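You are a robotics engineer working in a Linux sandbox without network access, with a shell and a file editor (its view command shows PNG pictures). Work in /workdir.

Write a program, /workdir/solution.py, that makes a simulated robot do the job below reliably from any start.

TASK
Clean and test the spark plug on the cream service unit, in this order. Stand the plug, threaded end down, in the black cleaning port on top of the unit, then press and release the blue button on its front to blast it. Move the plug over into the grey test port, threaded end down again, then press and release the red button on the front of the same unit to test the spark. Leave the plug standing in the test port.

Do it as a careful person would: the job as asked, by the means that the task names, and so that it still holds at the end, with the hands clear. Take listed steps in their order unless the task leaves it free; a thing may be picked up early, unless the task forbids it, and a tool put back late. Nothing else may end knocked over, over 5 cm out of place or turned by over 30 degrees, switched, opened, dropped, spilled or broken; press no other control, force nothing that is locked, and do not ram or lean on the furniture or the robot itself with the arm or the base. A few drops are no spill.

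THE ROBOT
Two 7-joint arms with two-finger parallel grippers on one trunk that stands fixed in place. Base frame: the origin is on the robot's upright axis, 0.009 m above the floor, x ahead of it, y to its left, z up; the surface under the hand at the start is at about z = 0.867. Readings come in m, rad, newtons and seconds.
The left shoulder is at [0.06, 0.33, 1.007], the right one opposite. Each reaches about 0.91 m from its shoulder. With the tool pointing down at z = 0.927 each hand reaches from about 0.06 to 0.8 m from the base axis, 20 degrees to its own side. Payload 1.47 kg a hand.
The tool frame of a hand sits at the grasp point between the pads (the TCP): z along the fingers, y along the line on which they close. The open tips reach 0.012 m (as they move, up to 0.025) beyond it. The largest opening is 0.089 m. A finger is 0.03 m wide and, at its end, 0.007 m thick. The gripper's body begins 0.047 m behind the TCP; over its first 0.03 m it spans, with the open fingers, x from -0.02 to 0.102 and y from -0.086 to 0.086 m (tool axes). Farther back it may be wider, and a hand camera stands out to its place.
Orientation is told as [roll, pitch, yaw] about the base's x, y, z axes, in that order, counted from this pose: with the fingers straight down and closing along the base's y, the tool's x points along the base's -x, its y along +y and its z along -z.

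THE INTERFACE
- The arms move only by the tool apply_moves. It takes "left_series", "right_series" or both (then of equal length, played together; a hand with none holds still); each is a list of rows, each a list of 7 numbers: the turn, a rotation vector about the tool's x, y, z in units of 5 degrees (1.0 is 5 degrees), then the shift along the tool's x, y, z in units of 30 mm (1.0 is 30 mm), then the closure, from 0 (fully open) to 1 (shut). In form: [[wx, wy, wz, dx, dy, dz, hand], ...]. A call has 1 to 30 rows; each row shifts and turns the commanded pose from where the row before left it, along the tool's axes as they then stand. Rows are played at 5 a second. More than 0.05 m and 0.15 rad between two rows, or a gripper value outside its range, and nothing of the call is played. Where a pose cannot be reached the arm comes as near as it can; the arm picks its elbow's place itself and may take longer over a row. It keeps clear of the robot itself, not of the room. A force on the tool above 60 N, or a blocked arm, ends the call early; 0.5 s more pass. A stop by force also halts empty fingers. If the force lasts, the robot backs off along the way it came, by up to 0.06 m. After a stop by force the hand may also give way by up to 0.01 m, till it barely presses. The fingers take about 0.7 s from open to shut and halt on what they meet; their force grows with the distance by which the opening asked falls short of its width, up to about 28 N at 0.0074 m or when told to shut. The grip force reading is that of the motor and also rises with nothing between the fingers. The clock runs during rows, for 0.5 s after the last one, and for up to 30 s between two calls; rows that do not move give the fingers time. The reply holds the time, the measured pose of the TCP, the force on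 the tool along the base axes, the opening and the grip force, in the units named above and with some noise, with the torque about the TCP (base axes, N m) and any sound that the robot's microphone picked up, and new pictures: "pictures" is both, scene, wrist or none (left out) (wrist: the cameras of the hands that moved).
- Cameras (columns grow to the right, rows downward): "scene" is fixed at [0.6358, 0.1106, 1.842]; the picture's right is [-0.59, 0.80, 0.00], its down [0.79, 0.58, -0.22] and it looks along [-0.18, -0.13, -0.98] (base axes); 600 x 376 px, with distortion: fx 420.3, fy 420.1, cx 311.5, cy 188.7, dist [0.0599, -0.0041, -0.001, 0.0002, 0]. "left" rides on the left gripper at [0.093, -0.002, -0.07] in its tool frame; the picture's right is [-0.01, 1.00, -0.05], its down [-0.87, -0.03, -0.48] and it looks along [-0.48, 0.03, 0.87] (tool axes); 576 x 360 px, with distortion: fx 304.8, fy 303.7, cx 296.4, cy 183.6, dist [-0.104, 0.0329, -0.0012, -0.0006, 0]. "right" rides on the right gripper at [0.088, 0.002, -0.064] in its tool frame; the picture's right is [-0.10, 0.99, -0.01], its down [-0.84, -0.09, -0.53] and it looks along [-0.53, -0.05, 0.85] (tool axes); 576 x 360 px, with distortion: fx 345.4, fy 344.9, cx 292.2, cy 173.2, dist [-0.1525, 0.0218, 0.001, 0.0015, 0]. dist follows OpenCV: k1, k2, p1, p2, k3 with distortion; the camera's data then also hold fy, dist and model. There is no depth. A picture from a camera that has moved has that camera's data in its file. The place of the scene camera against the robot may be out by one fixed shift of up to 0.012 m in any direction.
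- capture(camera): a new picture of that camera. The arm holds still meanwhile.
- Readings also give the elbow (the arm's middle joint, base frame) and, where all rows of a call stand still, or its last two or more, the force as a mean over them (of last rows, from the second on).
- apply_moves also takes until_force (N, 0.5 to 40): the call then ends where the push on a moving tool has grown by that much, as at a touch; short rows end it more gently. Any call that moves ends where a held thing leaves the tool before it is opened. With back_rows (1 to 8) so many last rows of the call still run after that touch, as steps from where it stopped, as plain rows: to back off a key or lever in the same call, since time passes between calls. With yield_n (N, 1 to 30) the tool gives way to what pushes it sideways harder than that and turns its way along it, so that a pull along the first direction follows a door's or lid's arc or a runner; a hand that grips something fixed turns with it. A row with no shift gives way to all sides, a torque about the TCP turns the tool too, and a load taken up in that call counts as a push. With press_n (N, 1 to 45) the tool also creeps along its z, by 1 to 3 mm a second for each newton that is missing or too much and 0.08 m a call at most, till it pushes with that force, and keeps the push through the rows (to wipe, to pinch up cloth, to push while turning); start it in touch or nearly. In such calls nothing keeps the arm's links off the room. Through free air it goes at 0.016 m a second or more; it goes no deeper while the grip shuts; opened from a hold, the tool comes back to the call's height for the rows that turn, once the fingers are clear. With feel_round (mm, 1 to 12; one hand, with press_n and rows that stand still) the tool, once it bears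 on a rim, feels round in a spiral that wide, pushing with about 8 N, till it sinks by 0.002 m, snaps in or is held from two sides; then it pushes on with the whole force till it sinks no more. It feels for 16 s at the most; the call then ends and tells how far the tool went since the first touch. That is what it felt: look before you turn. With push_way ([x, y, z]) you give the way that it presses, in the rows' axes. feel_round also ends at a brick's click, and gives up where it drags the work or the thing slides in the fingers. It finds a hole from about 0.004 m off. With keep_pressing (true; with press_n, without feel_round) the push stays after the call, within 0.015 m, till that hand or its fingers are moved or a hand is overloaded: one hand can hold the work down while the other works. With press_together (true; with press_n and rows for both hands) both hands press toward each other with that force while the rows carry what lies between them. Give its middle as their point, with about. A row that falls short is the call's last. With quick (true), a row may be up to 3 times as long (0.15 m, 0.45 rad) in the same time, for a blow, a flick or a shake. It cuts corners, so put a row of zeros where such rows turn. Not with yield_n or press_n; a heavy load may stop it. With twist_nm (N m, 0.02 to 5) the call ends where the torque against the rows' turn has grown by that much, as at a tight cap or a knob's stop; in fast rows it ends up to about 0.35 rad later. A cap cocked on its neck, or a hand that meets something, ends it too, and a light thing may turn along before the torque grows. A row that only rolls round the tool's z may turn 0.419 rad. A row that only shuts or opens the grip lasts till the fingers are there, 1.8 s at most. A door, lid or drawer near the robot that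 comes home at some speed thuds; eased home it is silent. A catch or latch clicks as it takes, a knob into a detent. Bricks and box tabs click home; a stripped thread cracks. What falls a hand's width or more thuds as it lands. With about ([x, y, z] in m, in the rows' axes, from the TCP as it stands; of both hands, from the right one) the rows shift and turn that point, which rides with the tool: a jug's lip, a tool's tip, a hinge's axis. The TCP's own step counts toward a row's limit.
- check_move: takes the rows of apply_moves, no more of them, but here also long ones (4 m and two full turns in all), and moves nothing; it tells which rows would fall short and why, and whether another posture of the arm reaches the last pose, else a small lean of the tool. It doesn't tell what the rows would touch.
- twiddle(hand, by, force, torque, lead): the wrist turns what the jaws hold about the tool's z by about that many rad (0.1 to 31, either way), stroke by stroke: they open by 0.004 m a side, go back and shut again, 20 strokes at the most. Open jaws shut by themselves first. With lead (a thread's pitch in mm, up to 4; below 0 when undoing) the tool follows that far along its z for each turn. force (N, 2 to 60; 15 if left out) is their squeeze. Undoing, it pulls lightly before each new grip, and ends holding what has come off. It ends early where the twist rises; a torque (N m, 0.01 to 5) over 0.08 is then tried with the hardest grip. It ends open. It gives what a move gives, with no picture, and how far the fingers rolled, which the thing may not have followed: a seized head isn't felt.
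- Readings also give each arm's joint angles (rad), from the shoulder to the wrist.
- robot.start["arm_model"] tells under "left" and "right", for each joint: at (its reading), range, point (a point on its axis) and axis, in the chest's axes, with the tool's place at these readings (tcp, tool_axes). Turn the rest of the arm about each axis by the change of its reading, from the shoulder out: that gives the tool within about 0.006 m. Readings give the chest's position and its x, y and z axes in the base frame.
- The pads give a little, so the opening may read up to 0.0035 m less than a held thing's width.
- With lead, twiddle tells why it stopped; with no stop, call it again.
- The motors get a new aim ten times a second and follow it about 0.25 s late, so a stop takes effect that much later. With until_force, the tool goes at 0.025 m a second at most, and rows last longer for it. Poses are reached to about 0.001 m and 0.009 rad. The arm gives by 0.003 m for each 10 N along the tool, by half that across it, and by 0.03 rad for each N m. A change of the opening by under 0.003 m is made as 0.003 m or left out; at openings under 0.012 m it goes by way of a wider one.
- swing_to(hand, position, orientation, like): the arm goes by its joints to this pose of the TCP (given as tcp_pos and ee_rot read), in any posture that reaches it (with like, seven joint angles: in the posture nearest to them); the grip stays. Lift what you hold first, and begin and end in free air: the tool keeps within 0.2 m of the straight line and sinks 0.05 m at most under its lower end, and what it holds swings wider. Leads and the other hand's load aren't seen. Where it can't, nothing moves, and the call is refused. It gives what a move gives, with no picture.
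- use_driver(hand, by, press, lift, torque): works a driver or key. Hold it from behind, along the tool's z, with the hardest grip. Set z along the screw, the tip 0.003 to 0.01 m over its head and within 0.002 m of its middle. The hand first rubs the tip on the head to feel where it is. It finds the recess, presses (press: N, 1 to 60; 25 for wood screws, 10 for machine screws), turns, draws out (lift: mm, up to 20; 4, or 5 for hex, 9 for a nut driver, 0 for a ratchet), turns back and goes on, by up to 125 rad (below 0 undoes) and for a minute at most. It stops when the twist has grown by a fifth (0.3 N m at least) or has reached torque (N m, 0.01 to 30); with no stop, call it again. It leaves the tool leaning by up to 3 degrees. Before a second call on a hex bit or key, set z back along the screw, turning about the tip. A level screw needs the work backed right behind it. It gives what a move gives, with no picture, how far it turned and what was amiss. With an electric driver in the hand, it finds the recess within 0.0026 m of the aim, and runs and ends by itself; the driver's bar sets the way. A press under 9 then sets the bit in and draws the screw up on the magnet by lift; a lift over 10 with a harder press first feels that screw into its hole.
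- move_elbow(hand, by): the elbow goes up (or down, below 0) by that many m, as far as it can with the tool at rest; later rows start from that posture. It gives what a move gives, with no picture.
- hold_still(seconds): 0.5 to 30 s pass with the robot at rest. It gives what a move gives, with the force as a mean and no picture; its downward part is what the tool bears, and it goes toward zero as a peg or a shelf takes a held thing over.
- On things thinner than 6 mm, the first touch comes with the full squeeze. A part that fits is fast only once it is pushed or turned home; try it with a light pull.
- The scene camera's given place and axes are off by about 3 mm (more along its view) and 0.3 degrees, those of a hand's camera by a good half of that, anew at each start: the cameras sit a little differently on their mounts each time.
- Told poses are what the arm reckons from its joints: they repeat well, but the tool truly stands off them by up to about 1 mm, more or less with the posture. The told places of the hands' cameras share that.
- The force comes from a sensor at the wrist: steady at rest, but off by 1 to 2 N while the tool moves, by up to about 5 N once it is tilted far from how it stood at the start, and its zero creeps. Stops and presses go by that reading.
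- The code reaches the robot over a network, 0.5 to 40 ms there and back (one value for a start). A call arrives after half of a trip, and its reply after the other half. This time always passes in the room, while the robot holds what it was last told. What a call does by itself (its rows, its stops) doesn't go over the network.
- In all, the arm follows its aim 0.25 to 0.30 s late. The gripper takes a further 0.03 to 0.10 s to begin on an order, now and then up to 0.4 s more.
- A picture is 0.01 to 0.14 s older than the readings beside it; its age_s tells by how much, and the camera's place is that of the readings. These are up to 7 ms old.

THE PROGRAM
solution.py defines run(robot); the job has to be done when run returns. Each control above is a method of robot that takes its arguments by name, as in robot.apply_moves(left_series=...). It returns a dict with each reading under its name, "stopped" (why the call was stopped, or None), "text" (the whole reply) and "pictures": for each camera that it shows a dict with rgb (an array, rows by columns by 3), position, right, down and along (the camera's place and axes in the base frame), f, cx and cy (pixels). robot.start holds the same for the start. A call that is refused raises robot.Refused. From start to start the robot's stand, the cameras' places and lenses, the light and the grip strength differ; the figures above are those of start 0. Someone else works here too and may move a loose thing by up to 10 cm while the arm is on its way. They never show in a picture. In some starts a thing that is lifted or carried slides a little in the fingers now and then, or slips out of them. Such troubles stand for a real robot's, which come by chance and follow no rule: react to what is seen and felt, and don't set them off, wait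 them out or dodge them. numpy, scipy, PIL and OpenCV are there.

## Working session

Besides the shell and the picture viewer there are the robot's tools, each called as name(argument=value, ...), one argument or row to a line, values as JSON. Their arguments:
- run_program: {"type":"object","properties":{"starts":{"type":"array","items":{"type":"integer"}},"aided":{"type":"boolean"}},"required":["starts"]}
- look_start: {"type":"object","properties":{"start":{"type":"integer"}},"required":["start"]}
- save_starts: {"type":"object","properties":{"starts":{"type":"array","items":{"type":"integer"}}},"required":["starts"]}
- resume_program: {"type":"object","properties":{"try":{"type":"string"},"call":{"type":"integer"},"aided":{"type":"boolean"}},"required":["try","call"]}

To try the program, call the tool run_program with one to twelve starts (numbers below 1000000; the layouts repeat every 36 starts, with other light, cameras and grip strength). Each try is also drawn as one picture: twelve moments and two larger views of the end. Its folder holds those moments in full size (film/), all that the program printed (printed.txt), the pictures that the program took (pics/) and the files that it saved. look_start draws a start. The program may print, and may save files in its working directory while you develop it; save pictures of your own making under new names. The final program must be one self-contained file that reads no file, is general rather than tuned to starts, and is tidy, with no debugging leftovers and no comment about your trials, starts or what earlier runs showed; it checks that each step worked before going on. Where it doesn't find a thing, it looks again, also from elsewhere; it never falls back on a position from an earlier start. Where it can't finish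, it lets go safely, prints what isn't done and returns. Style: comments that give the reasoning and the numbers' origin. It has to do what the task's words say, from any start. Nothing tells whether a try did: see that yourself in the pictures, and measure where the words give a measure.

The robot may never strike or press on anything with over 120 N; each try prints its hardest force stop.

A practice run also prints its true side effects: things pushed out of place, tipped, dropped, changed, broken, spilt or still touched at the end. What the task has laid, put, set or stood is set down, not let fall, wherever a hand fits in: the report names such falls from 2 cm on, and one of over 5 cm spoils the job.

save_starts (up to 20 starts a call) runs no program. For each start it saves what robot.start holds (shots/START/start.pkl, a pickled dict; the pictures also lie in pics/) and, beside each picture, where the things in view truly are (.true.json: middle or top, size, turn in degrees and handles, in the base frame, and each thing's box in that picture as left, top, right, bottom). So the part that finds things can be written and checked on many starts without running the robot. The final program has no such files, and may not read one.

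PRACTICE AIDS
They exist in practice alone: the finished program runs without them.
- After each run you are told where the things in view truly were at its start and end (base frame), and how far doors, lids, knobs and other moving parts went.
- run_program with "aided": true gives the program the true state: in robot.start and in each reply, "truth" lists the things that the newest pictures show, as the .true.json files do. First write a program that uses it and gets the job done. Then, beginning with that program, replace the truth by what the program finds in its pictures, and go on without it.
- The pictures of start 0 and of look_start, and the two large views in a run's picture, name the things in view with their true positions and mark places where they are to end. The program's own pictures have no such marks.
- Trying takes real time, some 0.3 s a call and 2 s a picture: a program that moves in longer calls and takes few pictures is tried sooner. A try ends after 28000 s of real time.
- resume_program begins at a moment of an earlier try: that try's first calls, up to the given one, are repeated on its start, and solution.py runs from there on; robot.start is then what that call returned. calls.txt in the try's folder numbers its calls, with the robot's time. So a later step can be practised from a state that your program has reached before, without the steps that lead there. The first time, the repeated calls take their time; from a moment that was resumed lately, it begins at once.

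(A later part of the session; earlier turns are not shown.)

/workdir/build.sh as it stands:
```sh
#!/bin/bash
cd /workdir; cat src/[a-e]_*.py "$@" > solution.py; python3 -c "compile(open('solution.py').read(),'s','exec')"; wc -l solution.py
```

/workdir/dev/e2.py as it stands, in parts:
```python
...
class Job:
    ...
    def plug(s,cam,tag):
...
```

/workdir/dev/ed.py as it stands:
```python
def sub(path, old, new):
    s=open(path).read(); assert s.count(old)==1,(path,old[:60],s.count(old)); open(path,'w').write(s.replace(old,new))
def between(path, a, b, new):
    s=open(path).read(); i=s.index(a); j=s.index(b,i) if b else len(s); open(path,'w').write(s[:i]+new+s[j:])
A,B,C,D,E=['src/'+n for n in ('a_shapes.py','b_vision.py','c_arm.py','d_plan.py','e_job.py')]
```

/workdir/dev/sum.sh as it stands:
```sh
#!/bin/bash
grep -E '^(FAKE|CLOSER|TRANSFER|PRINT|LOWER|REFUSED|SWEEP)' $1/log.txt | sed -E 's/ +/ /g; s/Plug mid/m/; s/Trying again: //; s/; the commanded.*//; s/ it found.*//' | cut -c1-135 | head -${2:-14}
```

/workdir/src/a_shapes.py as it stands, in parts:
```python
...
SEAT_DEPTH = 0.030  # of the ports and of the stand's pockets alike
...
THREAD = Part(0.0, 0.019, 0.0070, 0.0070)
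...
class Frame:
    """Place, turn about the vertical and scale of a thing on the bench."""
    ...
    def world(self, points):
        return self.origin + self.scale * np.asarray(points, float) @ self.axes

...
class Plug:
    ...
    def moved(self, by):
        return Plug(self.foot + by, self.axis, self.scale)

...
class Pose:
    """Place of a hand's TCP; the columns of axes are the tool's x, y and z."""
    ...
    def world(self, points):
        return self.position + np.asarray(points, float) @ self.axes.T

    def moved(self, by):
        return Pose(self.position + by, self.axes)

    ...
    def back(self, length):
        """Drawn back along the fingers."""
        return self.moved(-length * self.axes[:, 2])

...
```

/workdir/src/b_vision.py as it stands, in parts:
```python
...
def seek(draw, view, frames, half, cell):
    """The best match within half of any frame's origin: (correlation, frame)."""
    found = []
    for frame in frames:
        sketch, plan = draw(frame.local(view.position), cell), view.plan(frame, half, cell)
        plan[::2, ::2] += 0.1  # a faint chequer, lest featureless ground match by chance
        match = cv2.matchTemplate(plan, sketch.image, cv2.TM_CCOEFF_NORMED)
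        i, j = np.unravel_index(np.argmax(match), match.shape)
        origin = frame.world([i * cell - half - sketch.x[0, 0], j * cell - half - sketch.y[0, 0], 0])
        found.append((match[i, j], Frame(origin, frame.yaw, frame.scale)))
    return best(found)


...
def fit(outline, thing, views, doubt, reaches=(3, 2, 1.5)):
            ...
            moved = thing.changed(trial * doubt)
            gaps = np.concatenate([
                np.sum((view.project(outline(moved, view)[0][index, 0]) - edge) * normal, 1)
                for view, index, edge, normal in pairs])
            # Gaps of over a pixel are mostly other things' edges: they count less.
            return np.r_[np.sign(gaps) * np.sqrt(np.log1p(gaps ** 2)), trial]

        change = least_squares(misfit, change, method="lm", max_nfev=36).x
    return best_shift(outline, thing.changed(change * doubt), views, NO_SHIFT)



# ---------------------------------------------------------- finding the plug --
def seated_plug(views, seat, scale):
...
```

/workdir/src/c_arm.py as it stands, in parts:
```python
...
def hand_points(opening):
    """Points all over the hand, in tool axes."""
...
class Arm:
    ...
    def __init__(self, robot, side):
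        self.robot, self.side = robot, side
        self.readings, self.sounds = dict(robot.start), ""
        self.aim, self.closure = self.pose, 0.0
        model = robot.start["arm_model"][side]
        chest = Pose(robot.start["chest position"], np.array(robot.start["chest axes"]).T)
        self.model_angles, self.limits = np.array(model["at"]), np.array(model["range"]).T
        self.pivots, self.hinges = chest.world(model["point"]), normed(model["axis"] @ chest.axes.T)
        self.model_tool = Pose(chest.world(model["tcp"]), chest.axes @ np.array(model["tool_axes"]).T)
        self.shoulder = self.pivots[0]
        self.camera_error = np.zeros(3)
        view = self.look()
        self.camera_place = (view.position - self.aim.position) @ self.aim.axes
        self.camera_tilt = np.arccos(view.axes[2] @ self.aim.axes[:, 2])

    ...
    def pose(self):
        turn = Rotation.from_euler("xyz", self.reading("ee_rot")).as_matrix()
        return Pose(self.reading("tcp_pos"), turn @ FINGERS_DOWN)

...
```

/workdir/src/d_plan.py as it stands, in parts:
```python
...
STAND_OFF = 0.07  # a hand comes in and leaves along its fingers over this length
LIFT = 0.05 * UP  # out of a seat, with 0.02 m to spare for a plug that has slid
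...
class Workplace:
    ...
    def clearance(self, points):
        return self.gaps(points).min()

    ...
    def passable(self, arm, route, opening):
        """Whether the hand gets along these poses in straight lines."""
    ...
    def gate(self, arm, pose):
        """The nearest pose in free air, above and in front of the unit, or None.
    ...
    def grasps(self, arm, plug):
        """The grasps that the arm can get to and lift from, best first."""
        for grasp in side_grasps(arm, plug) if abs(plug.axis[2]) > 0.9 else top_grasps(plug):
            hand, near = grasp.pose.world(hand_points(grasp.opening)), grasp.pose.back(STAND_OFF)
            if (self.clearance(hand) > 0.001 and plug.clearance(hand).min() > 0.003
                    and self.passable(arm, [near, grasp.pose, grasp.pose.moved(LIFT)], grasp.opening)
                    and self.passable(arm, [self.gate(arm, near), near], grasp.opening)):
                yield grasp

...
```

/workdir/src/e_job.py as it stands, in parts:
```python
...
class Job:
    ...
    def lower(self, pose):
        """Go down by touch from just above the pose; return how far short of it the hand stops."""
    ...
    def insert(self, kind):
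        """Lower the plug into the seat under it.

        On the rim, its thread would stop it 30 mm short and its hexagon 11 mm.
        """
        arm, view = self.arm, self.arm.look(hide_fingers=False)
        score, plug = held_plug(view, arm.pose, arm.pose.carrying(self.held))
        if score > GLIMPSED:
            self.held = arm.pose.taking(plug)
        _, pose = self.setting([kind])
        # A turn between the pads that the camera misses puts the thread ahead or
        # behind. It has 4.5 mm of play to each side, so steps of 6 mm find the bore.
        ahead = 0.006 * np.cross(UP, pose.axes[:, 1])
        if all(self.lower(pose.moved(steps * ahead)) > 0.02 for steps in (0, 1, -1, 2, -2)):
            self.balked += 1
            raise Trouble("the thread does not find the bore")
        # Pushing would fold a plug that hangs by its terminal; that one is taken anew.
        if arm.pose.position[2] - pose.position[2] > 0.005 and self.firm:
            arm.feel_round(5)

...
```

run_program(
  starts=[3,13,21,14,8,1,9,17,19,10,5,0],
)

```text
start 3: the program ran to its end; ended at 163 s after 115 calls; force stops 0; side effects: none; picture: runs/018_start3/film.png
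truly, at the start (base frame, m): used spark plug middle [0.587, 0.031, 0.894], turned 114.0 degrees; plug cleaning port top [0.77, 0.119, 0.952], turned -87.0 degrees; plug blast button middle [0.67, 0.114, 0.887], slid to -0.0 (shut 0.0, open 0.005); plug test port top [0.776, -0.003, 0.952], turned -87.0 degrees; spark test button middle [0.676, -0.008, 0.883], slid to -0.0 (shut 0.0, open 0.005); socket middle [0.421, 0.36, 0.863], turned -87.0 degrees; black charging clamp middle [0.596, -0.18, 0.88], turned -47.0 degrees; tail light bulb middle [0.598, -0.145, 0.871], turned -84.0 degrees; spark plug stand middle [0.588, 0.05, 0.867], turned -94.0 degrees
truly, at the end (base frame, m): used spark plug middle [0.777, -0.004, 0.99], turned 122.0 degrees; plug cleaning port top [0.77, 0.119, 0.952], turned -87.0 degrees; plug blast button middle [0.67, 0.114, 0.887], slid to -0.0 (shut 0.0, open 0.005); plug test port top [0.776, -0.003, 0.952], turned -87.0 degrees; spark test button middle [0.676, -0.008, 0.883], slid to -0.0 (shut 0.0, open 0.005); spark plug stand middle [0.588, 0.05, 0.867], turned -94.0 degrees; soldering iron rest middle [0.645, 0.371, 0.87], turned -87.0 degrees; soldering iron lead middle [0.755, 0.28, 0.855]; soldering station switch middle [0.811, 0.321, 0.894], turned to -0.0 degrees (shut 0.0, open 50.0); fuse middle [0.648, -0.088, 0.851], turned -33.0 degrees; M8 nut middle [0.944, 0.152, 1.128], turned -114.0 degrees; M8 nut middle [0.948, 0.118, 1.128], turned -104.0 degrees; tail light bulb middle [0.598, -0.145, 0.871], turned -84.0 degrees; M8 nut middle [0.95, 0.085, 1.128], turned -79.0 degrees; soldering heat dial middle [0.808, 0.377, 0.883], turned to 0.0 degrees (shut 0.0, open 120.0); M8 nut middle [0.972, 0.153, 1.128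], turned -108.0 degrees
truly, parts that move: plug blast button slides from 0 (shut) to 5 (open) mm: -0 at the start, -0 to 4.7 on the way, -0 at the end; spark test button slides from 0 (shut) to 5 (open) mm: -0 at the start, -0 to 4.7 on the way, -0 at the end; soldering station switch turns from 0 (shut) to 50 (open) degrees: -0 at the start, -0 to -0 on the way, -0 at the end; socket drawer slides from 0 (shut) to 390 (open) mm: 0 at the start, 0 to 0 on the way, 0 at the end; soldering heat dial turns from 0 (shut) to 120 (open) degrees: 0 at the start, 0 to 0 on the way, 0 at the end; charger voltage dial turns from 0 (shut) to 60 (open) degrees: 0 at the start, 0 to 0 on the way, 0 at the end
The plug is cleaned and tested, and stands in the test port.

start 13: the program ran to its end; ended at 162 s after 121 calls; force stops 0; side effects: none; picture: runs/018_start13/film.png
truly, at the start (base frame, m): used spark plug middle [0.55, 0.087, 0.92], turned -5.0 degrees; plug cleaning port top [0.72, 0.172, 0.978], turned -84.0 degrees; plug blast button middle [0.618, 0.162, 0.912], slid to -0.0 (shut 0.0, open 0.005); plug test port top [0.733, 0.049, 0.978], turned -84.0 degrees; spark test button middle [0.631, 0.038, 0.908], slid to -0.0 (shut 0.0, open 0.005); spark plug stand middle [0.55, 0.106, 0.892], turned -91.0 degrees; socket middle [0.352, 0.398, 0.888], turned -84.0 degrees; tail light bulb middle [0.539, -0.03, 0.896], turned -70.0 degrees
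truly, at the end (base frame, m): used spark plug middle [0.733, 0.047, 1.017], turned 0.0 degrees; plug cleaning port top [0.72, 0.172, 0.978], turned -84.0 degrees; plug blast button middle [0.618, 0.162, 0.912], slid to -0.0 (shut 0.0, open 0.005); plug test port top [0.733, 0.049, 0.978], turned -84.0 degrees; spark test button middle [0.631, 0.038, 0.908], slid to -0.0 (shut 0.0, open 0.005); spark plug stand middle [0.55, 0.106, 0.892], turned -91.0 degrees; soldering iron middle [0.577, 0.449, 0.911], turned -84.0 degrees; tail light bulb middle [0.539, -0.03, 0.896], turned -70.0 degrees; soldering iron lead middle [0.685, 0.307, 0.88]; soldering iron rest middle [0.58, 0.421, 0.895], turned -84.0 degrees; soldering station switch middle [0.75, 0.379, 0.919], turned to -0.0 degrees (shut 0.0, open 50.0); M8 nut middle [0.905, 0.15, 1.157], turned -76.0 degrees; soldering heat dial middle [0.745, 0.436, 0.908], turned to 0.0 degrees (shut 0.0, open 120.0); M8 nut middle [0.924, 0.215, 1.157], turned -105.0 degrees; M6 nut middle [0.905, 0.336, 1.156], turned -70.0 degrees; M6 nut middle [0.913, 0.315, 1.156], turned -56.0 degrees
truly, parts that move: plug blast button slides from 0 (shut) to 5 (open) mm: -0 at the start, -0 to 4.8 on the way, -0 at the end; spark test button slides from 0 (shut) to 5 (open) mm: -0 at the start, -0 to 4.8 on the way, -0 at the end; soldering station switch turns from 0 (shut) to 50 (open) degrees: -0 at the start, -0 to -0 on the way, -0 at the end; soldering heat dial turns from 0 (shut) to 120 (open) degrees: 0 at the start, 0 to 0 on the way, 0 at the end; socket drawer slides from 0 (shut) to 397 (open) mm: 0 at the start, 0 to 0 on the way, 0 at the end; charger voltage dial turns from 0 (shut) to 60 (open) degrees: 0 at the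 start, 0 to 0 on the way, 0 at the end
The plug is cleaned and tested, and stands in the test port.

start 21: the program ran to its end; ended at 192 s after 129 calls; force stops 0; side effects: none; picture: runs/018_start21/film.png
truly, at the start (base frame, m): used spark plug middle [0.587, 0.028, 0.888], turned -17.0 degrees; plug cleaning port top [0.746, 0.106, 0.944], turned -85.0 degrees; plug blast button middle [0.647, 0.098, 0.88], slid to -0.0 (shut 0.0, open 0.005); plug test port top [0.756, -0.014, 0.944], turned -85.0 degrees; spark test button middle [0.657, -0.021, 0.876], slid to -0.0 (shut 0.0, open 0.005); socket middle [0.395, 0.333, 0.857], turned -85.0 degrees; M8 nut middle [0.426, 0.41, 0.846], turned 95.0 degrees; tail light bulb middle [0.618, -0.111, 0.864], turned -40.0 degrees; fuse middle [0.583, -0.183, 0.845], turned -53.0 degrees; spark plug stand middle [0.583, 0.046, 0.86], turned -77.0 degrees; black charging clamp middle [0.66, -0.134, 0.873], turned -72.0 degrees; soldering iron middle [0.614, 0.377, 0.879], turned -86.0 degrees
truly, at the end (base frame, m): used spark plug middle [0.755, -0.012, 0.982], turned -20.0 degrees; plug cleaning port top [0.746, 0.106, 0.944], turned -85.0 degrees; plug blast button middle [0.647, 0.098, 0.88], slid to -0.0 (shut 0.0, open 0.005); plug test port top [0.756, -0.014, 0.944], turned -85.0 degrees; spark test button middle [0.657, -0.021, 0.876], slid to -0.0 (shut 0.0, open 0.005); spark plug stand middle [0.583, 0.046, 0.86], turned -77.0 degrees; soldering iron middle [0.614, 0.377, 0.879], turned -86.0 degrees; soldering iron rest middle [0.616, 0.351, 0.864], turned -85.0 degrees; soldering iron lead middle [0.727, 0.24, 0.849]; soldering station switch middle [0.78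, 0.306, 0.887], turned to -0.0 degrees (shut 0.0, open 50.0); tail light bulb middle [0.618, -0.111, 0.864], turned -40.0 degrees; M8 nut middle [0.916, 0.141, 1.117], turned -113.0 degrees; M8 nut middle [0.921, 0.11, 1.117], turned -102.0 degrees; M8 nut middle [0.924, 0.079, 1.117], turned -77.0 degrees; soldering heat dial middle [0.776, 0.362, 0.876], turned to 0.0 degrees (shut 0.0, open 120.0); black charging clamp middle [0.66, -0.134, 0.873], turned -72.0 degrees
truly, parts that move: plug blast button slides from 0 (shut) to 5 (open) mm: -0 at the start, -0 to 4.6 on the way, -0 at the end; spark test button slides from 0 (shut) to 5 (open) mm: -0 at the start, -0 to 4.6 on the way, -0 at the end; soldering station switch turns from 0 (shut) to 50 (open) degrees: -0 at the start, -0 to -0 on the way, -0 at the end; soldering heat dial turns from 0 (shut) to 120 (open) degrees: 0 at the start, 0 to 0 on the way, 0 at the end; socket drawer slides from 0 (shut) to 384 (open) mm: 0 at the start, 0 to 0 on the way, 0 at the end; charger voltage dial turns from 0 (shut) to 60 (open) degrees: 0 at the start, 0 to 0 on the way, 0 at the end
The plug is cleaned and tested, and stands in the test port.

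start 14: the program ran to its end; ended at 236 s after 163 calls; force stops 0; side effects: none; picture: runs/018_start14/film.png
truly, at the start (base frame, m): used spark plug middle [0.695, 0.026, 1.022], turned 139.0 degrees; plug cleaning port top [0.893, 0.114, 1.087], turned -89.0 degrees; plug blast button middle [0.778, 0.113, 1.013], slid to -0.0 (shut 0.0, open 0.005); plug test port top [0.894, -0.025, 1.087], turned -89.0 degrees; spark test button middle [0.779, -0.026, 1.008], slid to -0.0 (shut 0.0, open 0.005)
truly, at the end (base frame, m): used spark plug middle [0.895, -0.025, 1.131], turned 127.0 degrees; plug cleaning port top [0.893, 0.114, 1.087], turned -89.0 degrees; plug blast button middle [0.778, 0.113, 1.013], slid to -0.0 (shut 0.0, open 0.005); plug test port top [0.894, -0.025, 1.087], turned -89.0 degrees; spark test button middle [0.779, -0.026, 1.008], slid to -0.0 (shut 0.0, open 0.005); spark plug stand middle [0.697, 0.05, 0.99], turned -97.0 degrees; socket middle [0.506, 0.404, 0.986], turned -89.0 degrees; tail light bulb middle [0.663, -0.171, 0.995], turned -74.0 degrees; black charging clamp middle [0.681, -0.199, 1.005], turned -52.0 degrees; fuse middle [0.722, -0.136, 0.973], turned -66.0 degrees; M8 nut middle [0.548, 0.49, 0.973], turned -89.0 degrees; spanner middle [0.46, 0.702, 0.973], turned -69.0 degrees
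truly, parts that move: plug blast button slides from 0 (shut) to 5 (open) mm: -0 at the start, -0 to 5.3 on the way, -0 at the end; spark test button slides from 0 (shut) to 5 (open) mm: -0 at the start, -0 to 5.3 on the way, -0 at the end; soldering station switch turns from 0 (shut) to 50 (open) degrees: -0 at the start, -0 to -0 on the way, -0 at the end; socket drawer slides from 0 (shut) to 444 (open) mm: 0 at the start, 0 to 0 on the way, 0 at the end; soldering heat dial turns from 0 (shut) to 120 (open) degrees: 0 at the start, 0 to 0 on the way, 0 at the end
The plug is cleaned and tested, and stands in the test port.

start 8: the program ran to its end; ended at 237 s after 156 calls; force stops 0; side effects: none; picture: runs/018_start8/film.png
truly, at the start (base frame, m): used spark plug middle [0.72, -0.014, 0.982], turned 31.0 degrees; plug cleaning port top [0.903, 0.075, 1.046], turned -87.0 degrees; plug blast button middle [0.792, 0.069, 0.974], slid to -0.0 (shut 0.0, open 0.005); plug test port top [0.91, -0.059, 1.046], turned -87.0 degrees; spark test button middle [0.799, -0.065, 0.969], slid to -0.0 (shut 0.0, open 0.005); socket middle [0.515, 0.338, 0.948], turned -87.0 degrees; tail light bulb middle [0.676, -0.237, 0.957], turned -105.0 degrees
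truly, at the end (base frame, m): used spark plug middle [0.91, -0.057, 1.088], turned 23.0 degrees; plug cleaning port top [0.903, 0.075, 1.046], turned -87.0 degrees; plug blast button middle [0.792, 0.069, 0.974], slid to -0.0 (shut 0.0, open 0.005); plug test port top [0.91, -0.059, 1.046], turned -87.0 degrees; spark test button middle [0.799, -0.065, 0.969], slid to -0.0 (shut 0.0, open 0.005); spark plug stand middle [0.714, 0.006, 0.952], turned -72.0 degrees; tail light bulb middle [0.676, -0.237, 0.957], turned -105.0 degrees; fuse middle [0.719, -0.205, 0.935], turned -85.0 degrees; socket middle [0.515, 0.338, 0.948], turned -87.0 degrees; black charging clamp middle [0.753, -0.243, 0.966], turned -83.0 degrees; M8 nut middle [0.552, 0.423, 0.936], turned -87.0 degrees; spanner middle [0.458, 0.624, 0.936], turned -67.0 degrees
truly, parts that move: plug blast button slides from 0 (shut) to 5 (open) mm: -0 at the start, -0 to 5.2 on the way, -0 at the end; spark test button slides from 0 (shut) to 5 (open) mm: -0 at the start, -0 to 5.2 on the way, -0 at the end; soldering station switch turns from 0 (shut) to 50 (open) degrees: -0 at the start, -0 to -0 on the way, -0 at the end; soldering heat dial turns from 0 (shut) to 120 (open) degrees: 0 at the start, 0 to 0 on the way, 0 at the end; socket drawer slides from 0 (shut) to 430 (open) mm: 0 at the start, 0 to 0 on the way, 0 at the end
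The plug is cleaned and tested, and stands in the test port.

start 1: the program ran to its end; ended at 174 s after 118 calls; force stops 0; side effects: none; picture: runs/018_start1/film.png
truly, at the start (base frame, m): used spark plug middle [0.692, 0.076, 0.982], turned 5.0 degrees; plug cleaning port top [0.891, 0.182, 1.046], turned -84.0 degrees; plug blast button middle [0.782, 0.171, 0.974], slid to -0.0 (shut 0.0, open 0.005); plug test port top [0.905, 0.049, 1.046], turned -84.0 degrees; spark test button middle [0.795, 0.039, 0.97], slid to -0.0 (shut 0.0, open 0.005); socket middle [0.496, 0.427, 0.947], turned -84.0 degrees; tail light bulb middle [0.707, -0.126, 0.957], turned -126.0 degrees
truly, at the end (base frame, m): used spark plug middle [0.904, 0.051, 1.087], turned 9.0 degrees; plug cleaning port top [0.891, 0.182, 1.046], turned -84.0 degrees; plug blast button middle [0.782, 0.171, 0.974], slid to -0.0 (shut 0.0, open 0.005); plug test port top [0.905, 0.049, 1.046], turned -84.0 degrees; spark test button middle [0.795, 0.039, 0.97], slid to -0.0 (shut 0.0, open 0.005); spark plug stand middle [0.694, 0.098, 0.952], turned -101.0 degrees; soldering iron middle [0.738, 0.48, 0.973], turned -84.0 degrees; soldering iron lead middle [0.868, 0.338, 0.939]; soldering iron rest middle [0.741, 0.451, 0.956], turned -84.0 degrees; fuse middle [0.758, -0.043, 0.935], turned -61.0 degrees; soldering station switch middle [0.925, 0.405, 0.982], turned to -0.0 degrees (shut 0.0, open 50.0); tail light bulb middle [0.707, -0.126, 0.957], turned -126.0 degrees; M8 nut middle [0.529, 0.512, 0.936], turned -84.0 degrees; black charging clamp middle [0.773, -0.132, 0.966], turned -99.0 degrees
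truly, parts that move: plug blast button slides from 0 (shut) to 5 (open) mm: -0 at the start, -0 to 5.1 on the way, -0 at the end; spark test button slides from 0 (shut) to 5 (open) mm: -0 at the start, -0 to 5.1 on the way, -0 at the end; soldering station switch turns from 0 (shut) to 50 (open) degrees: -0 at the start, -0 to -0 on the way, -0 at the end; socket drawer slides from 0 (shut) to 427 (open) mm: 0 at the start, 0 to 0 on the way, 0 at the end; soldering heat dial turns from 0 (shut) to 120 (open) degrees: 0 at the start, 0 to 0 on the way, 0 at the end; charger voltage dial turns from 0 (shut) to 60 (open) degrees: 0 at the start, 0 to 0 on the way, 0 at the end
The plug is cleaned and tested, and stands in the test port.

start 9: the program ran to its end; ended at 160 s after 116 calls; force stops 0; side effects: none; picture: runs/018_start9/film.png
truly, at the start (base frame, m): used spark plug middle [0.553, -0.589, 1.015], turned 48.0 degrees; plug cleaning port top [0.772, -0.649, 1.08], turned -128.0 degrees; plug blast button middle [0.682, -0.578, 1.006], slid to -0.0 (shut 0.0, open 0.005); plug test port top [0.687, -0.758, 1.08], turned -128.0 degrees; spark test button middle [0.597, -0.687, 1.001], slid to -0.0 (shut 0.0, open 0.005)
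truly, at the end (base frame, m): used spark plug middle [0.688, -0.757, 1.123], turned 41.0 degrees; plug cleaning port top [0.772, -0.649, 1.08], turned -128.0 degrees; plug blast button middle [0.682, -0.578, 1.006], slid to -0.0 (shut 0.0, open 0.005); plug test port top [0.687, -0.758, 1.08], turned -128.0 degrees; spark test button middle [0.597, -0.687, 1.001], slid to -0.0 (shut 0.0, open 0.005); spark plug stand middle [0.568, -0.574, 0.983], turned -135.0 degrees; tail light bulb middle [0.383, -0.729, 0.988], turned -73.0 degrees; fuse middle [0.488, -0.746, 0.966], turned -90.0 degrees; black charging clamp middle [0.423, -0.778, 0.998], turned -117.0 degrees; soldering iron lead middle [0.849, -0.525, 0.97]
truly, parts that move: plug blast button slides from 0 (shut) to 5 (open) mm: -0 at the start, -0 to 5.3 on the way, -0 at the end; spark test button slides from 0 (shut) to 5 (open) mm: -0 at the start, -0 to 5.3 on the way, -0 at the end; socket drawer slides from 0 (shut) to 443 (open) mm: 0 at the start, 0 to 0 on the way, 0 at the end; soldering station switch turns from 0 (shut) to 50 (open) degrees: -0 at the start, -0 to -0 on the way, -0 at the end; soldering heat dial turns from 0 (shut) to 120 (open) degrees: 0 at the start, 0 to 0 on the way, 0 at the end; charger voltage dial turns from 0 (shut) to 60 (open) degrees: 0 at the start, 0 to 0 on the way, 0 at the end
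The plug is cleaned and tested, and stands in the test port.

start 17: the program ran to its end; ended at 158 s after 114 calls; force stops 0; side effects: none; picture: runs/018_start17/film.png
truly, at the start (base frame, m): used spark plug middle [0.594, 0.043, 0.903], turned -70.0 degrees; plug cleaning port top [0.778, 0.102, 0.961], turned -92.0 degrees; plug blast button middle [0.678, 0.106, 0.896], slid to -0.0 (shut 0.0, open 0.005); plug test port top [0.773, -0.019, 0.961], turned -92.0 degrees; spark test button middle [0.673, -0.015, 0.892], slid to -0.0 (shut 0.0, open 0.005); socket middle [0.452, 0.372, 0.872], turned -92.0 degrees; spark plug stand middle [0.595, 0.061, 0.876], turned -93.0 degrees
truly, at the end (base frame, m): used spark plug middle [0.773, -0.02, 0.999], turned -59.0 degrees; plug cleaning port top [0.778, 0.102, 0.961], turned -92.0 degrees; plug blast button middle [0.678, 0.106, 0.896], slid to -0.0 (shut 0.0, open 0.005); plug test port top [0.773, -0.019, 0.961], turned -92.0 degrees; spark test button middle [0.673, -0.015, 0.892], slid to -0.0 (shut 0.0, open 0.005); spark plug stand middle [0.595, 0.061, 0.876], turned -93.0 degrees; soldering iron middle [0.677, 0.39, 0.895], turned -92.0 degrees; tail light bulb middle [0.581, -0.084, 0.88], turned -67.0 degrees; socket middle [0.452, 0.372, 0.872], turned -92.0 degrees; soldering iron rest middle [0.676, 0.363, 0.879], turned -92.0 degrees; soldering iron lead middle [0.785, 0.251, 0.864]; M8 nut middle [0.492, 0.445, 0.861], turned 88.0 degrees; soldering station switch middle [0.836, 0.299, 0.903], turned to -0.0 degrees (shut 0.0, open 50.0); M8 nut middle [0.954, 0.118, 1.136], turned -119.0 degrees; M8 nut middle [0.955, 0.086, 1.136], turned -109.0 degrees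; M8 nut middle [0.954, 0.054, 1.136], turned -84.0 degrees
truly, parts that move: plug blast button slides from 0 (shut) to 5 (open) mm: -0 at the start, -0 to 4.7 on the way, -0 at the end; spark test button slides from 0 (shut) to 5 (open) mm: -0 at the start, -0 to 4.7 on the way, -0 at the end; soldering station switch turns from 0 (shut) to 50 (open) degrees: -0 at the start, -0 to -0 on the way, -0 at the end; socket drawer slides from 0 (shut) to 388 (open) mm: 0 at the start, 0 to 0 on the way, 0 at the end; soldering heat dial turns from 0 (shut) to 120 (open) degrees: 0 at the start, 0 to 0 on the way, 0 at the end; charger voltage dial turns from 0 (shut) to 60 (open) degrees: 0 at the start, 0 to 0 on the way, 0 at the end
The plug is cleaned and tested, and stands in the test port.

start 19: the program ran to its end; ended at 170 s after 117 calls; force stops 0; side effects: none; picture: runs/018_start19/film.png
truly, at the start (base frame, m): used spark plug middle [0.744, 0.207, 0.996], turned -89.0 degrees; plug cleaning port top [0.932, 0.278, 1.06], turned -93.0 degrees; plug blast button middle [0.82, 0.284, 0.987], slid to -0.0 (shut 0.0, open 0.005); plug test port top [0.924, 0.143, 1.06], turned -93.0 degrees; spark test button middle [0.813, 0.149, 0.983], slid to -0.0 (shut 0.0, open 0.005)
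truly, at the end (base frame, m): used spark plug middle [0.926, 0.145, 1.102], turned -91.0 degrees; plug cleaning port top [0.932, 0.278, 1.06], turned -93.0 degrees; plug blast button middle [0.82, 0.284, 0.987], slid to -0.0 (shut 0.0, open 0.005); plug test port top [0.924, 0.143, 1.06], turned -93.0 degrees; spark test button middle [0.813, 0.149, 0.983], slid to -0.0 (shut 0.0, open 0.005); spark plug stand middle [0.741, 0.228, 0.965], turned -80.0 degrees; tail light bulb middle [0.768, 0.038, 0.97], turned -148.0 degrees; soldering iron middle [0.824, 0.6, 0.986], turned -93.0 degrees; soldering iron lead middle [0.93, 0.436, 0.952]; fuse middle [0.712, -0.023, 0.948], turned -34.0 degrees; black charging clamp middle [0.791, -0.03, 0.979], turned -81.0 degrees; socket middle [0.573, 0.583, 0.961], turned -93.0 degrees; soldering iron rest middle [0.822, 0.57, 0.969], turned -93.0 degrees
truly, parts that move: plug blast button slides from 0 (shut) to 5 (open) mm: -0 at the start, -0 to 5.2 on the way, -0 at the end; spark test button slides from 0 (shut) to 5 (open) mm: -0 at the start, -0 to 5.2 on the way, -0 at the end; soldering station switch turns from 0 (shut) to 50 (open) degrees: -0 at the start, -0 to -0 on the way, -0 at the end; socket drawer slides from 0 (shut) to 432 (open) mm: 0 at the start, 0 to 0 on the way, 0 at the end; soldering heat dial turns from 0 (shut) to 120 (open) degrees: 0 at the start, 0 to 0 on the way, 0 at the end; charger voltage dial turns from 0 (shut) to 60 (open) degrees: 0 at the start, 0 to 0 on the way, 0 at the end
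The plug is cleaned and tested, and stands in the test port.

start 10: the program ran to its end; ended at 167 s after 119 calls; force stops 0; side effects: none; picture: runs/018_start10/film.png
truly, at the start (base frame, m): used spark plug middle [0.719, 0.207, 0.998], turned 16.0 degrees; plug cleaning port top [0.906, 0.302, 1.062], turned -86.0 degrees; plug blast button middle [0.793, 0.294, 0.989], slid to -0.0 (shut 0.0, open 0.005); plug test port top [0.916, 0.166, 1.062], turned -86.0 degrees; spark test button middle [0.803, 0.158, 0.985], slid to -0.0 (shut 0.0, open 0.005)
truly, at the end (base frame, m): used spark plug middle [0.916, 0.167, 1.105], turned 16.0 degrees; plug cleaning port top [0.906, 0.302, 1.062], turned -86.0 degrees; plug blast button middle [0.793, 0.294, 0.989], slid to -0.0 (shut 0.0, open 0.005); plug test port top [0.916, 0.166, 1.062], turned -86.0 degrees; spark test button middle [0.803, 0.158, 0.985], slid to -0.0 (shut 0.0, open 0.005); spark plug stand middle [0.723, 0.227, 0.967], turned -101.0 degrees; tail light bulb middle [0.683, 0.014, 0.972], turned -88.0 degrees; soldering iron middle [0.758, 0.612, 0.988], turned -86.0 degrees; fuse middle [0.764, 0.042, 0.949], turned -51.0 degrees; socket middle [0.508, 0.564, 0.964], turned -86.0 degrees; soldering iron lead middle [0.891, 0.445, 0.954]; soldering iron rest middle [0.76, 0.582, 0.97], turned -86.0 degrees
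truly, parts that move: plug blast button slides from 0 (shut) to 5 (open) mm: -0 at the start, -0 to 5.3 on the way, -0 at the end; spark test button slides from 0 (shut) to 5 (open) mm: -0 at the start, -0 to 5.3 on the way, -0 at the end; soldering station switch turns from 0 (shut) to 50 (open) degrees: -0 at the start, -0 to -0 on the way, -0 at the end; socket drawer slides from 0 (shut) to 437 (open) mm: 0 at the start, 0 to 0 on the way, 0 at the end; soldering heat dial turns from 0 (shut) to 120 (open) degrees: 0 at the start, 0 to 0 on the way, 0 at the end; charger voltage dial turns from 0 (shut) to 60 (open) degrees: 0 at the start, 0 to 0 on the way, 0 at the end
The plug is cleaned and tested, and stands in the test port.

start 5: the program ran to its end; ended at 166 s after 117 calls; force stops 0; side effects: none; picture: runs/018_start5/film.png
truly, at the start (base frame, m): used spark plug middle [0.696, 0.196, 1.009], turned 105.0 degrees; plug cleaning port top [0.907, 0.274, 1.075], turned -92.0 degrees; plug blast button middle [0.793, 0.277, 1.0], slid to -0.0 (shut 0.0, open 0.005); plug test port top [0.903, 0.136, 1.075], turned -92.0 degrees; spark test button middle [0.789, 0.139, 0.996], slid to -0.0 (shut 0.0, open 0.005)
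truly, at the end (base frame, m): used spark plug middle [0.903, 0.136, 1.118], turned 109.0 degrees; plug cleaning port top [0.907, 0.274, 1.075], turned -92.0 degrees; plug blast button middle [0.793, 0.277, 1.0], slid to -0.0 (shut 0.0, open 0.005); plug test port top [0.903, 0.136, 1.075], turned -92.0 degrees; spark test button middle [0.789, 0.139, 0.996], slid to -0.0 (shut 0.0, open 0.005); spark plug stand middle [0.702, 0.216, 0.978], turned -105.0 degrees; fuse middle [0.715, 0.057, 0.961], turned -120.0 degrees; tail light bulb middle [0.652, -0.021, 0.983], turned -96.0 degrees; soldering iron lead middle [0.895, 0.417, 0.965]; soldering iron middle [0.789, 0.599, 0.999], turned -92.0 degrees; black charging clamp middle [0.727, -0.037, 0.992], turned -75.0 degrees; socket middle [0.534, 0.576, 0.975], turned -92.0 degrees; soldering iron rest middle [0.788, 0.569, 0.982], turned -92.0 degrees
truly, parts that move: plug blast button slides from 0 (shut) to 5 (open) mm: -0 at the start, -0 to 5.3 on the way, -0 at the end; spark test button slides from 0 (shut) to 5 (open) mm: -0 at the start, -0 to 5.3 on the way, -0 at the end; soldering station switch turns from 0 (shut) to 50 (open) degrees: -0 at the start, -0 to -0 on the way, -0 at the end; socket drawer slides from 0 (shut) to 441 (open) mm: 0 at the start, 0 to 0 on the way, 0 at the end; soldering heat dial turns from 0 (shut) to 120 (open) degrees: 0 at the start, 0 to 0 on the way, 0 at the end; charger voltage dial turns from 0 (shut) to 60 (open) degrees: 0 at the start, 0 to 0 on the way, 0 at the end
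The plug is cleaned and tested, and stands in the test port.

start 0: the program ran to its end; ended at 170 s after 126 calls; force stops 0; side effects: none; picture: runs/018_start0/film.png
truly, at the start (base frame, m): used spark plug middle [0.531, 0.015, 0.914], turned 52.0 degrees; plug cleaning port top [0.715, 0.115, 0.973], turned -88.0 degrees; plug blast button middle [0.612, 0.11, 0.906], slid to -0.0 (shut 0.0, open 0.005); plug test port top [0.721, -0.01, 0.973], turned -88.0 degrees; spark test button middle [0.618, -0.015, 0.902], slid to -0.0 (shut 0.0, open 0.005); tail light bulb middle [0.508, -0.097, 0.89], turned -132.0 degrees; socket middle [0.358, 0.364, 0.88], turned -88.0 degrees; spark plug stand middle [0.532, 0.037, 0.885], turned -96.0 degrees; fuse middle [0.547, -0.131, 0.869], turned -117.0 degrees
truly, at the end (base frame, m): used spark plug middle [0.72, -0.011, 1.012], turned 59.0 degrees; plug cleaning port top [0.715, 0.115, 0.973], turned -88.0 degrees; plug blast button middle [0.612, 0.11, 0.906], slid to -0.0 (shut 0.0, open 0.005); plug test port top [0.721, -0.01, 0.973], turned -88.0 degrees; spark test button middle [0.618, -0.015, 0.902], slid to -0.0 (shut 0.0, open 0.005); spark plug stand middle [0.532, 0.037, 0.885], turned -96.0 degrees; soldering iron middle [0.587, 0.402, 0.905], turned -88.0 degrees; socket middle [0.358, 0.364, 0.88], turned -88.0 degrees; soldering iron rest middle [0.589, 0.374, 0.889], turned -88.0 degrees; soldering iron lead middle [0.699, 0.257, 0.873]; tail light bulb middle [0.508, -0.097, 0.89], turned -132.0 degrees; soldering station switch middle [0.758, 0.322, 0.913], turned to -0.0 degrees (shut 0.0, open 50.0); M8 nut middle [0.393, 0.442, 0.87], turned -88.0 degrees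; motorbike battery middle [0.609, -0.319, 0.927], turned -88.0 degrees; fuse middle [0.547, -0.131, 0.869], turned -117.0 degrees; soldering heat dial middle [0.756, 0.379, 0.902], turned to 0.0 degrees (shut 0.0, open 120.0)
truly, parts that move: plug blast button slides from 0 (shut) to 5 (open) mm: -0 at the start, -0 to 4.8 on the way, -0 at the end; spark test button slides from 0 (shut) to 5 (open) mm: -0 at the start, -0 to 4.8 on the way, -0 at the end; soldering station switch turns from 0 (shut) to 50 (open) degrees: -0 at the start, -0 to -0 on the way, -0 at the end; soldering heat dial turns from 0 (shut) to 120 (open) degrees: 0 at the start, 0 to 0 on the way, 0 at the end; socket drawer slides from 0 (shut) to 400 (open) mm: 0 at the start, 0 to 0 on the way, 0 at the end; charger voltage dial turns from 0 (shut) to 60 (open) degrees: 0 at the start, 0 to 0 on the way, 0 at the end
The plug is cleaned and tested, and stands in the test port.
```

```bash
cd /workdir && cp solution.py dev/solution_018.py; for s in 3 13 21 14 8 1 9 17 19 10 5 0; do echo == $s; grep -E '^(HELD|LOWER|PRINT|REFUSED|TRANSFER)|feel_round' runs/018_start$s/log.txt | sed -E 's/ +/ /g; s/Plug mid \[[^]]*\]//; s/Pose.*\] 0/ 0/' | cut -c1-110 | tr '\n' '|' ; echo; grep -oE ' w[0-9.]+' runs/018_start$s/log.txt | uniq | awk '{x=substr($1,2)+0; if (x>1&&x<30) printf "%s ",x}'; echo; done
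```

```text
== 3
TRANSFER left  0.055 None 0.6s|HELD_PLUG 0.547  axis [ 0.1 0. 100. ] 0.7s|LOWER -0.001 0.0s|TRANSFER left  0.055 None 0.6s|HELD_PLUG 0.533  axis [ -0.5 -0.1 100. ] 0.7s|LOWER -0.001 0.0s|PRINT The plug is cleaned and tested, and stands in the test port.|
10.4 10.4 
== 13
TRANSFER left  0.055 None 0.5s|HELD_PLUG 0.551  axis [ -0.2 -0. 100. ] 0.7s|LOWER 0.013 0.0s| apply l put_down/feel_round t51.7 [ 714.3 175. 1040.9] F [0. 0.2 1. ] w10.9 q [ 0.3 0.3 -0.1 2.1 -0.1 -0.5 0.|TRANSFER left  0.055 None 0.5s|HELD_PLUG 0.578  axis [ 0.2 -0.2 100. ] 0.7s|LOWER 0.000 0.0s|PRINT The plug is cleaned and tested, and stands in the test port.|
10.9 10.9 
== 21
TRANSFER left  0.055 None 0.5s|HELD_PLUG 0.621  axis [ -0.1 -0.1 100. ] 0.7s|LOWER 0.024 0.0s|LOWER 0.025 0.0s|LOWER 0.008 0.0s| apply l put_down/feel_round t75.0 [ 733.6 111.8 1002.2] F [-0.9 -0.9 4.9] w10.3 q [ 0.4 0.6 -0.1 2. 0.1 -0.8 |TRANSFER left  0.055 None 0.5s|HELD_PLUG 0.597  axis [ -0.1 0.3 100. ] 0.7s|LOWER -0.000 0.0s|PRINT The plug is cleaned and tested, and stands in the test port.|
10.3 10.3 
== 14
TRANSFER left  0.055 None 0.6s|HELD_PLUG 0.614  axis [ 0.3 -0.1 100. ] 0.7s|LOWER 0.007 0.0s| apply l put_down/feel_round t58.1 [ 886.8 115.2 1150.6] F [0.8 1.3 0.6] w12.0 q [ 0.3 0.8 -0.1 1.1 0.2 0. -0.|TRANSFER left  0.055 None 0.2s|HELD_PLUG 0.486  axis [ -0.2 0.3 100. ] 0.7s|LOWER 0.018 0.0s| apply l put_down/feel_round t138.0 [ 687.5 31.5 1049.7] F [0.9 0.9 0.9] w12.0 q [ 0.5 0.3 -0.1 2.1 -0.1 -0.5 |TRANSFER right  0.055 None 1.3s|TRANSFER right  0.055 None 0.6s|HELD_PLUG 0.516  axis [ 0.3 -0.5 100. ] 0.6s|LOWER -0.001 0.0s|PRINT The plug is cleaned and tested, and stands in the test port.|
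12 12 12.5 
== 8
TRANSFER left  0.055 None 0.6s|HELD_PLUG 0.579  axis [ 0.2 0. 100. ] 0.7s|LOWER -0.002 0.0s|TRANSFER left  0.055 None 0.2s|HELD_PLUG 0.545  axis [ 0.1 0. 100. ] 0.7s|LOWER -0.001 0.0s|TRANSFER right  0.055 None 1.2s|TRANSFER right  0.055 None 0.6s|HELD_PLUG 0.681  axis [ -0.4 0.3 100. ] 0.7s|LOWER -0.000 0.0s|PRINT The plug is cleaned and tested, and stands in the test port.|
11.6 11.2 11.6 
== 1
TRANSFER left  0.055 None 0.7s|HELD_PLUG 0.660  axis [ -0.1 -0.1 100. ] 0.7s|LOWER -0.001 0.0s|TRANSFER left  0.055 None 0.3s|HELD_PLUG 0.657  axis [ -0.1 0.3 100. ] 0.7s|LOWER -0.002 0.0s|PRINT The plug is cleaned and tested, and stands in the test port.|
11.3 11.5 11.3 
== 9
TRANSFER right  0.055 None 0.6s|HELD_PLUG 0.632  axis [ -0.2 0.5 100. ] 0.7s|LOWER -0.000 0.0s|TRANSFER right  0.055 None 0.4s|HELD_PLUG 0.657  axis [ 0.1 -0.2 100. ] 0.7s|LOWER -0.002 0.0s|PRINT The plug is cleaned and tested, and stands in the test port.|
12 12 
== 17
TRANSFER left  0.055 None 0.6s|HELD_PLUG 0.515  axis [ 0.5 -0.2 100. ] 0.7s|LOWER 0.000 0.0s|TRANSFER left  0.055 None 0.5s|HELD_PLUG 0.556  axis [ 0.3 -0. 100. ] 0.7s|LOWER -0.001 0.0s|PRINT The plug is cleaned and tested, and stands in the test port.|
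10.3 10.3 
== 19
TRANSFER left  0.055 None 0.6s|HELD_PLUG 0.580  axis [ -0. -0.1 100. ] 0.7s|LOWER -0.002 0.0s|TRANSFER left  0.055 None 0.2s|HELD_PLUG 0.623  axis [ -0.2 -0.3 100. ] 0.7s|LOWER 0.001 0.0s|PRINT The plug is cleaned and tested, and stands in the test port.|
11.5 11.5 
== 10
TRANSFER left  0.055 None 0.6s|HELD_PLUG 0.633  axis [ 0.2 -0.1 100. ] 0.6s|LOWER -0.001 0.0s|TRANSFER left  0.055 None 0.4s|HELD_PLUG 0.673  axis [ -0.1 0. 100. ] 0.7s|LOWER -0.001 0.0s|PRINT The plug is cleaned and tested, and stands in the test port.|
11.5 11.5 
== 5
TRANSFER left  0.055 None 0.6s|HELD_PLUG 0.632  axis [ -0.3 -0.5 100. ] 0.7s|LOWER -0.000 0.0s|TRANSFER left  0.055 None 0.4s|HELD_PLUG 0.651  axis [ -0.1 -0. 100. ] 0.7s|LOWER -0.001 0.0s|PRINT The plug is cleaned and tested, and stands in the test port.|
11.7 11.7 
== 0
TRANSFER left  0.055 None 0.5s|HELD_PLUG 0.626  axis [ 0.2 -0.2 100. ] 0.7s|LOWER -0.002 0.0s|TRANSFER left  0.055 None 0.5s|HELD_PLUG 0.632  axis [ 0.2 -0.1 100. ] 0.7s|LOWER 0.007 0.0s| apply l put_down/feel_round t126.8 [ 712.7 -6.5 1032.3] F [ 0.8 -0.1 1.3] w10.8 q [ 0.4 0.5 0.1 1.9 0. -0.5 -|PRINT The plug is cleaned and tested, and stands in the test port.|
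10.8 10.8 
```

```bash
cd /workdir && for s in 21 13 14 0; do echo == $s; grep -E 'SETTING|HELD|LOWER|put_down' runs/018_start$s/log.txt | grep -v 'carry\|leave' | sed -E 's/ +/ /g; s/ q \[[^]]*\]//; s/the force on the tool changed by as much as was asked.*/FORCE/; s/ z \[.*//' | cut -c1-330 | head -22; done
```

```text
== 21
SETTING cleaning Pose [ 735.5 109.6 1005.4]
 pic 12 left put_down
HELD_PLUG 0.621 Plug mid [ 743.3 107.1 1033.4] axis [ -0.1 -0.1 100. ] 0.7s
SETTING cleaning Pose [ 735.6 109.9 1005.4]
 apply l put_down t46.1 [ 734.6 110.3 1047.2] F [-0.8 -0.8 -0.4] w10.3 
 apply l put_down/touch t48.5 [ 734.7 110.3 1029.9] F [-0.8 -0.7 0.8] w10.3 ["stopped in row 9 (left hand): FORCE
LOWER 0.024 0.0s
 apply l put_down t49.8 [ 740.9 107.8 1047.9] F [-0.8 -0.8 -0.6] w10.3 
 apply l put_down/touch t52.1 [ 741.1 107.9 1030.8] F [-1. -0.7 0.6] w10.3 ["stopped in row 9 (left hand): FORCE
LOWER 0.025 0.0s
 apply l put_down t53.6 [ 729.6 111.9 1047.8] F [-0.8 -0.8 -0.7] w10.3 
 apply l put_down/touch t57.1 [ 729.5 112. 1013.4] F [-0.4 -0.9 -0.9] w10.3 ["stopped in row 15 (left hand): FORCE
LOWER 0.008 0.0s
 apply l put_down/feel_round t75.0 [ 733.6 111.8 1002.2] F [-0.9 -0.9 4.9] w10.3 ['the left tool went since the first touch: [0.0031, 0.0006, -0.0011]']
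 apply l put_down t76.8 [ 733.5 111.9 1002.2] F [-0.7 -0.7 -0.2] w34.7 
SETTING test Pose [ 745.4 -7.2 1006.3]
 pic 24 left put_down
HELD_PLUG 0.597 Plug mid [ 754. -10.3 1034.9] axis [ -0.1 0.3 100. ] 0.7s
SETTING test Pose [ 745.4 -7.2 1005.3]
 apply l put_down t144.2 [ 745.8 -6.4 1047.4] F [-0.4 -0.8 -0.3] w10.3 
 apply l put_down/touch t148.3 [ 746.2 -7.2 1004.9] F [ 0. -1.1 0.9] w10.3 ["stopped in row 18 (left hand): FORCE
LOWER -0.000 0.0s
== 13
SETTING cleaning Pose [ 713.3 173.5 1039.8]
 pic 12 left put_down
HELD_PLUG 0.551 Plug mid [ 720.9 172.7 1069.3] axis [ -0.2 -0. 100. ] 0.7s
SETTING cleaning Pose [ 713.1 172.8 1037.8]
 apply l put_down t44.3 [ 713.9 173. 1079.9] F [ 0.1 0.1 -0.2] w10.9 
 apply l put_down/touch t47.4 [ 713.9 172.8 1051.1] F [0.2 0.1 0.7] w10.9 ["stopped in row 13 (left hand): FORCE
LOWER 0.013 0.0s
 apply l put_down/feel_round t51.7 [ 714.3 175. 1040.9] F [0. 0.2 1. ] w10.9 ['the left tool went since the first touch: [0.0007, 0.002, -0.0104]', 'stopped in row 3 (left hand): it sank and bears again, or is held from two sides; the commanded pose is now the measured one']
 apply l put_down t52.8 [ 714.3 175. 1040.9] F [0. 0.5 0.3] w35.2 
SETTING test Pose [ 726. 52.2 1040. ]
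 pic 24 left put_down
HELD_PLUG 0.578 Plug mid [ 732.7 49.3 1067.5] axis [ 0.2 -0.2 100. ] 0.7s
SETTING test Pose [ 725.7 51.5 1039.5]
 apply l put_down t117.1 [ 725.7 50.9 1081.9] F [ 0.3 0.3 -0.4] w10.9 
 apply l put_down/touch t121.0 [ 725.5 50.5 1039.9] F [0.3 0. 0.6] w10.9 ["stopped in row 17 (left hand): FORCE
LOWER 0.000 0.0s
 apply l put_down t122.5 [ 725.4 50.5 1039.8] F [0.1 0.3 0.2] w35.2 
== 14
SETTING cleaning Pose [ 882.8 116.2 1153.9]
 pic 12 left put_down
HELD_PLUG 0.614 Plug mid [ 891.2 115.3 1179.5] axis [ 0.3 -0.1 100. ] 0.7s
SETTING cleaning Pose [ 882.7 116. 1155.9]
 apply l put_down t46.6 [ 883. 115.9 1198.8] F [ 0.7 1.2 -0.7] w12.0 
 apply l put_down/touch t50.1 [ 882.7 116.8 1162.7] F [1.1 1.6 0.3] w12.0 ["stopped in row 15 (left hand): FORCE
LOWER 0.007 0.0s
 apply l put_down/feel_round t58.1 [ 886.8 115.2 1150.6] F [0.8 1.3 0.6] w12.0 ['the left tool went since the first touch: [0.0043, -0.0017, -0.0118]', 'stopped in row 3 (left hand): it sank and bears again, or is held from two sides; the commanded pose is now the measured one']
 apply l put_down t59.4 [ 886.8 115.2 1150.6] F [0.7 1.3 0.1] w34.4 
SETTING stand Pose [ 687.1 31.8 1046.5]
 pic 24 left put_down
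HELD_PLUG 0.486 Plug mid [ 693.6 28.6 1077.7] axis [ -0.2 0.3 100. ] 0.7s
SETTING stand Pose [ 687.2 32.1 1043. ]
 apply l put_down t132.1 [ 687.2 32. 1085. ] F [ 0.9 1. -0.4] w12.0 
 apply l put_down/touch t134.8 [ 687.4 32.5 1061.4] F [1.2 1. 0.6] w12.0 ["stopped in row 11 (left hand): FORCE
LOWER 0.018 0.0s
 apply l put_down/feel_round t138.0 [ 687.5 31.5 1049.7] F [0.9 0.9 0.9] w12.0 ['the left tool went since the first touch: [0.0003, -0.0008, -0.0114]', 'stopped in row 3 (left hand): it sank and bears again, or is held from two sides; the commanded pose is now the measured one']
 apply l put_down t139.4 [ 687.6 31.6 1049.8] F [0.8 1.3 0.1] w35.2 
SETTING test Pose [ 880.3 -29.2 1151.6]
 pic 36 right put_down
HELD_PLUG 0.516 Plug mid [ 893.7 -22.9 1181.9] axis [ 0.3 -0.5 100. ] 0.6s
SETTING test Pose [ 880.4 -29.5 1151.6]
== 0
SETTING cleaning Pose [ 707.2 117.7 1035.2]
 pic 12 left put_down
HELD_PLUG 0.626 Plug mid [ 713.9 116.4 1063.3] axis [ 0.2 -0.2 100. ] 0.7s
SETTING cleaning Pose [ 707.1 117.5 1035.2]
 apply l put_down t45.4 [ 706.9 118. 1076.9] F [ 0.7 -0.5 0. ] w10.8 
 apply l put_down/touch t49.5 [ 707.2 117.8 1033.6] F [ 0.8 -0.7 1.2] w10.8 ["stopped in row 18 (left hand): FORCE
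LOWER -0.002 0.0s
 apply l put_down t50.6 [ 707.2 117.8 1033.5] F [ 0.9 -0.5 0.7] w35.3 
SETTING test Pose [ 713.6 -5.1 1035.3]
 pic 24 left put_down
HELD_PLUG 0.632 Plug mid [ 719.7 -8.3 1062.3] axis [ 0.2 -0.1 100. ] 0.7s
SETTING test Pose [ 713.8 -4.6 1035.8]
 apply l put_down t119.4 [ 713.2 -5.2 1078.4] F [ 0.8 -0.4 0.2] w10.8 
 apply l put_down/touch t122.9 [ 714. -5. 1042.9] F [ 1.2 -0.7 1.4] w10.8 ["stopped in row 15 (left hand): FORCE
LOWER 0.007 0.0s
 apply l put_down/feel_round t126.8 [ 712.7 -6.5 1032.3] F [ 0.8 -0.1 1.3] w10.8 ['the left tool went since the first touch: [-0.0014, -0.0018, -0.0106]', 'stopped in row 3 (left hand): it sank and bears again, or is held from two sides; the commanded pose is now the measured one']
 apply l put_down t127.9 [ 712.7 -6.5 1032.3] F [0.8 0. 0.5] w35.3 
```

```bash
cd /workdir && python3 - <<'E'
exec(open('dev/ed.py').read())
sub(E,'''        if all(self.lower(pose.moved(steps * ahead)) > 0.02 for steps in (0, 1, -1, 2, -2)):
''','''        half_in = self.held.scale * (SEAT_DEPTH - THREAD.high / 2)
        if all(self.lower(pose.moved(steps * ahead)) > half_in for steps in (0, 1, -1, 2, -2)):
''')
sub(B,'''        origin = frame.world([i * cell - half - sketch.x[0, 0], j * cell - half - sketch.y[0, 0], 0])
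        found.append((match[i, j], Frame(origin, frame.yaw, frame.scale)))
''','''        x, y = i * cell - half - sketch.x[0, 0], j * cell - half - sketch.y[0, 0]
        found.append((match[i, j], Frame(frame.world([x, y, 0]), frame.yaw, frame.scale)))
''')
sub(C,'''        self.model_tool = Pose(chest.world(model["tcp"]), chest.axes @ np.array(model["tool_axes"]).T)
''','''        self.model_tool = Pose(chest.world(model["tcp"]), (model["tool_axes"] @ chest.axes.T).T)
''')
sub(D,'''            hand, near = grasp.pose.world(hand_points(grasp.opening)), grasp.pose.back(STAND_OFF)
            if (self.clearance(hand) > 0.001 and plug.clearance(hand).min() > 0.003
                    and self.passable(arm, [near, grasp.pose, grasp.pose.moved(LIFT)], grasp.opening)
                    and self.passable(arm, [self.gate(arm, near), near], grasp.opening)):
''','''            pose, opening, _ = grasp
            hand, near = pose.world(hand_points(opening)), pose.back(STAND_OFF)
            if (self.clearance(hand) > 0.001 and plug.clearance(hand).min() > 0.003
                    and self.passable(arm, [near, pose, pose.moved(LIFT)], opening)
                    and self.passable(arm, [self.gate(arm, near), near], opening)):
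''')
sub(B,'''NO_SHIFT)



# ---''','''NO_SHIFT)


# ---''')
s=open(B).read()
if not s.startswith('\n'): open(B,'w').write('\n\n'+s)
E
./build.sh dev/harness.py; awk 'length>100{print FILENAME": "FNR": "length}' src/*.py
```

```text
1492 solution.py
```

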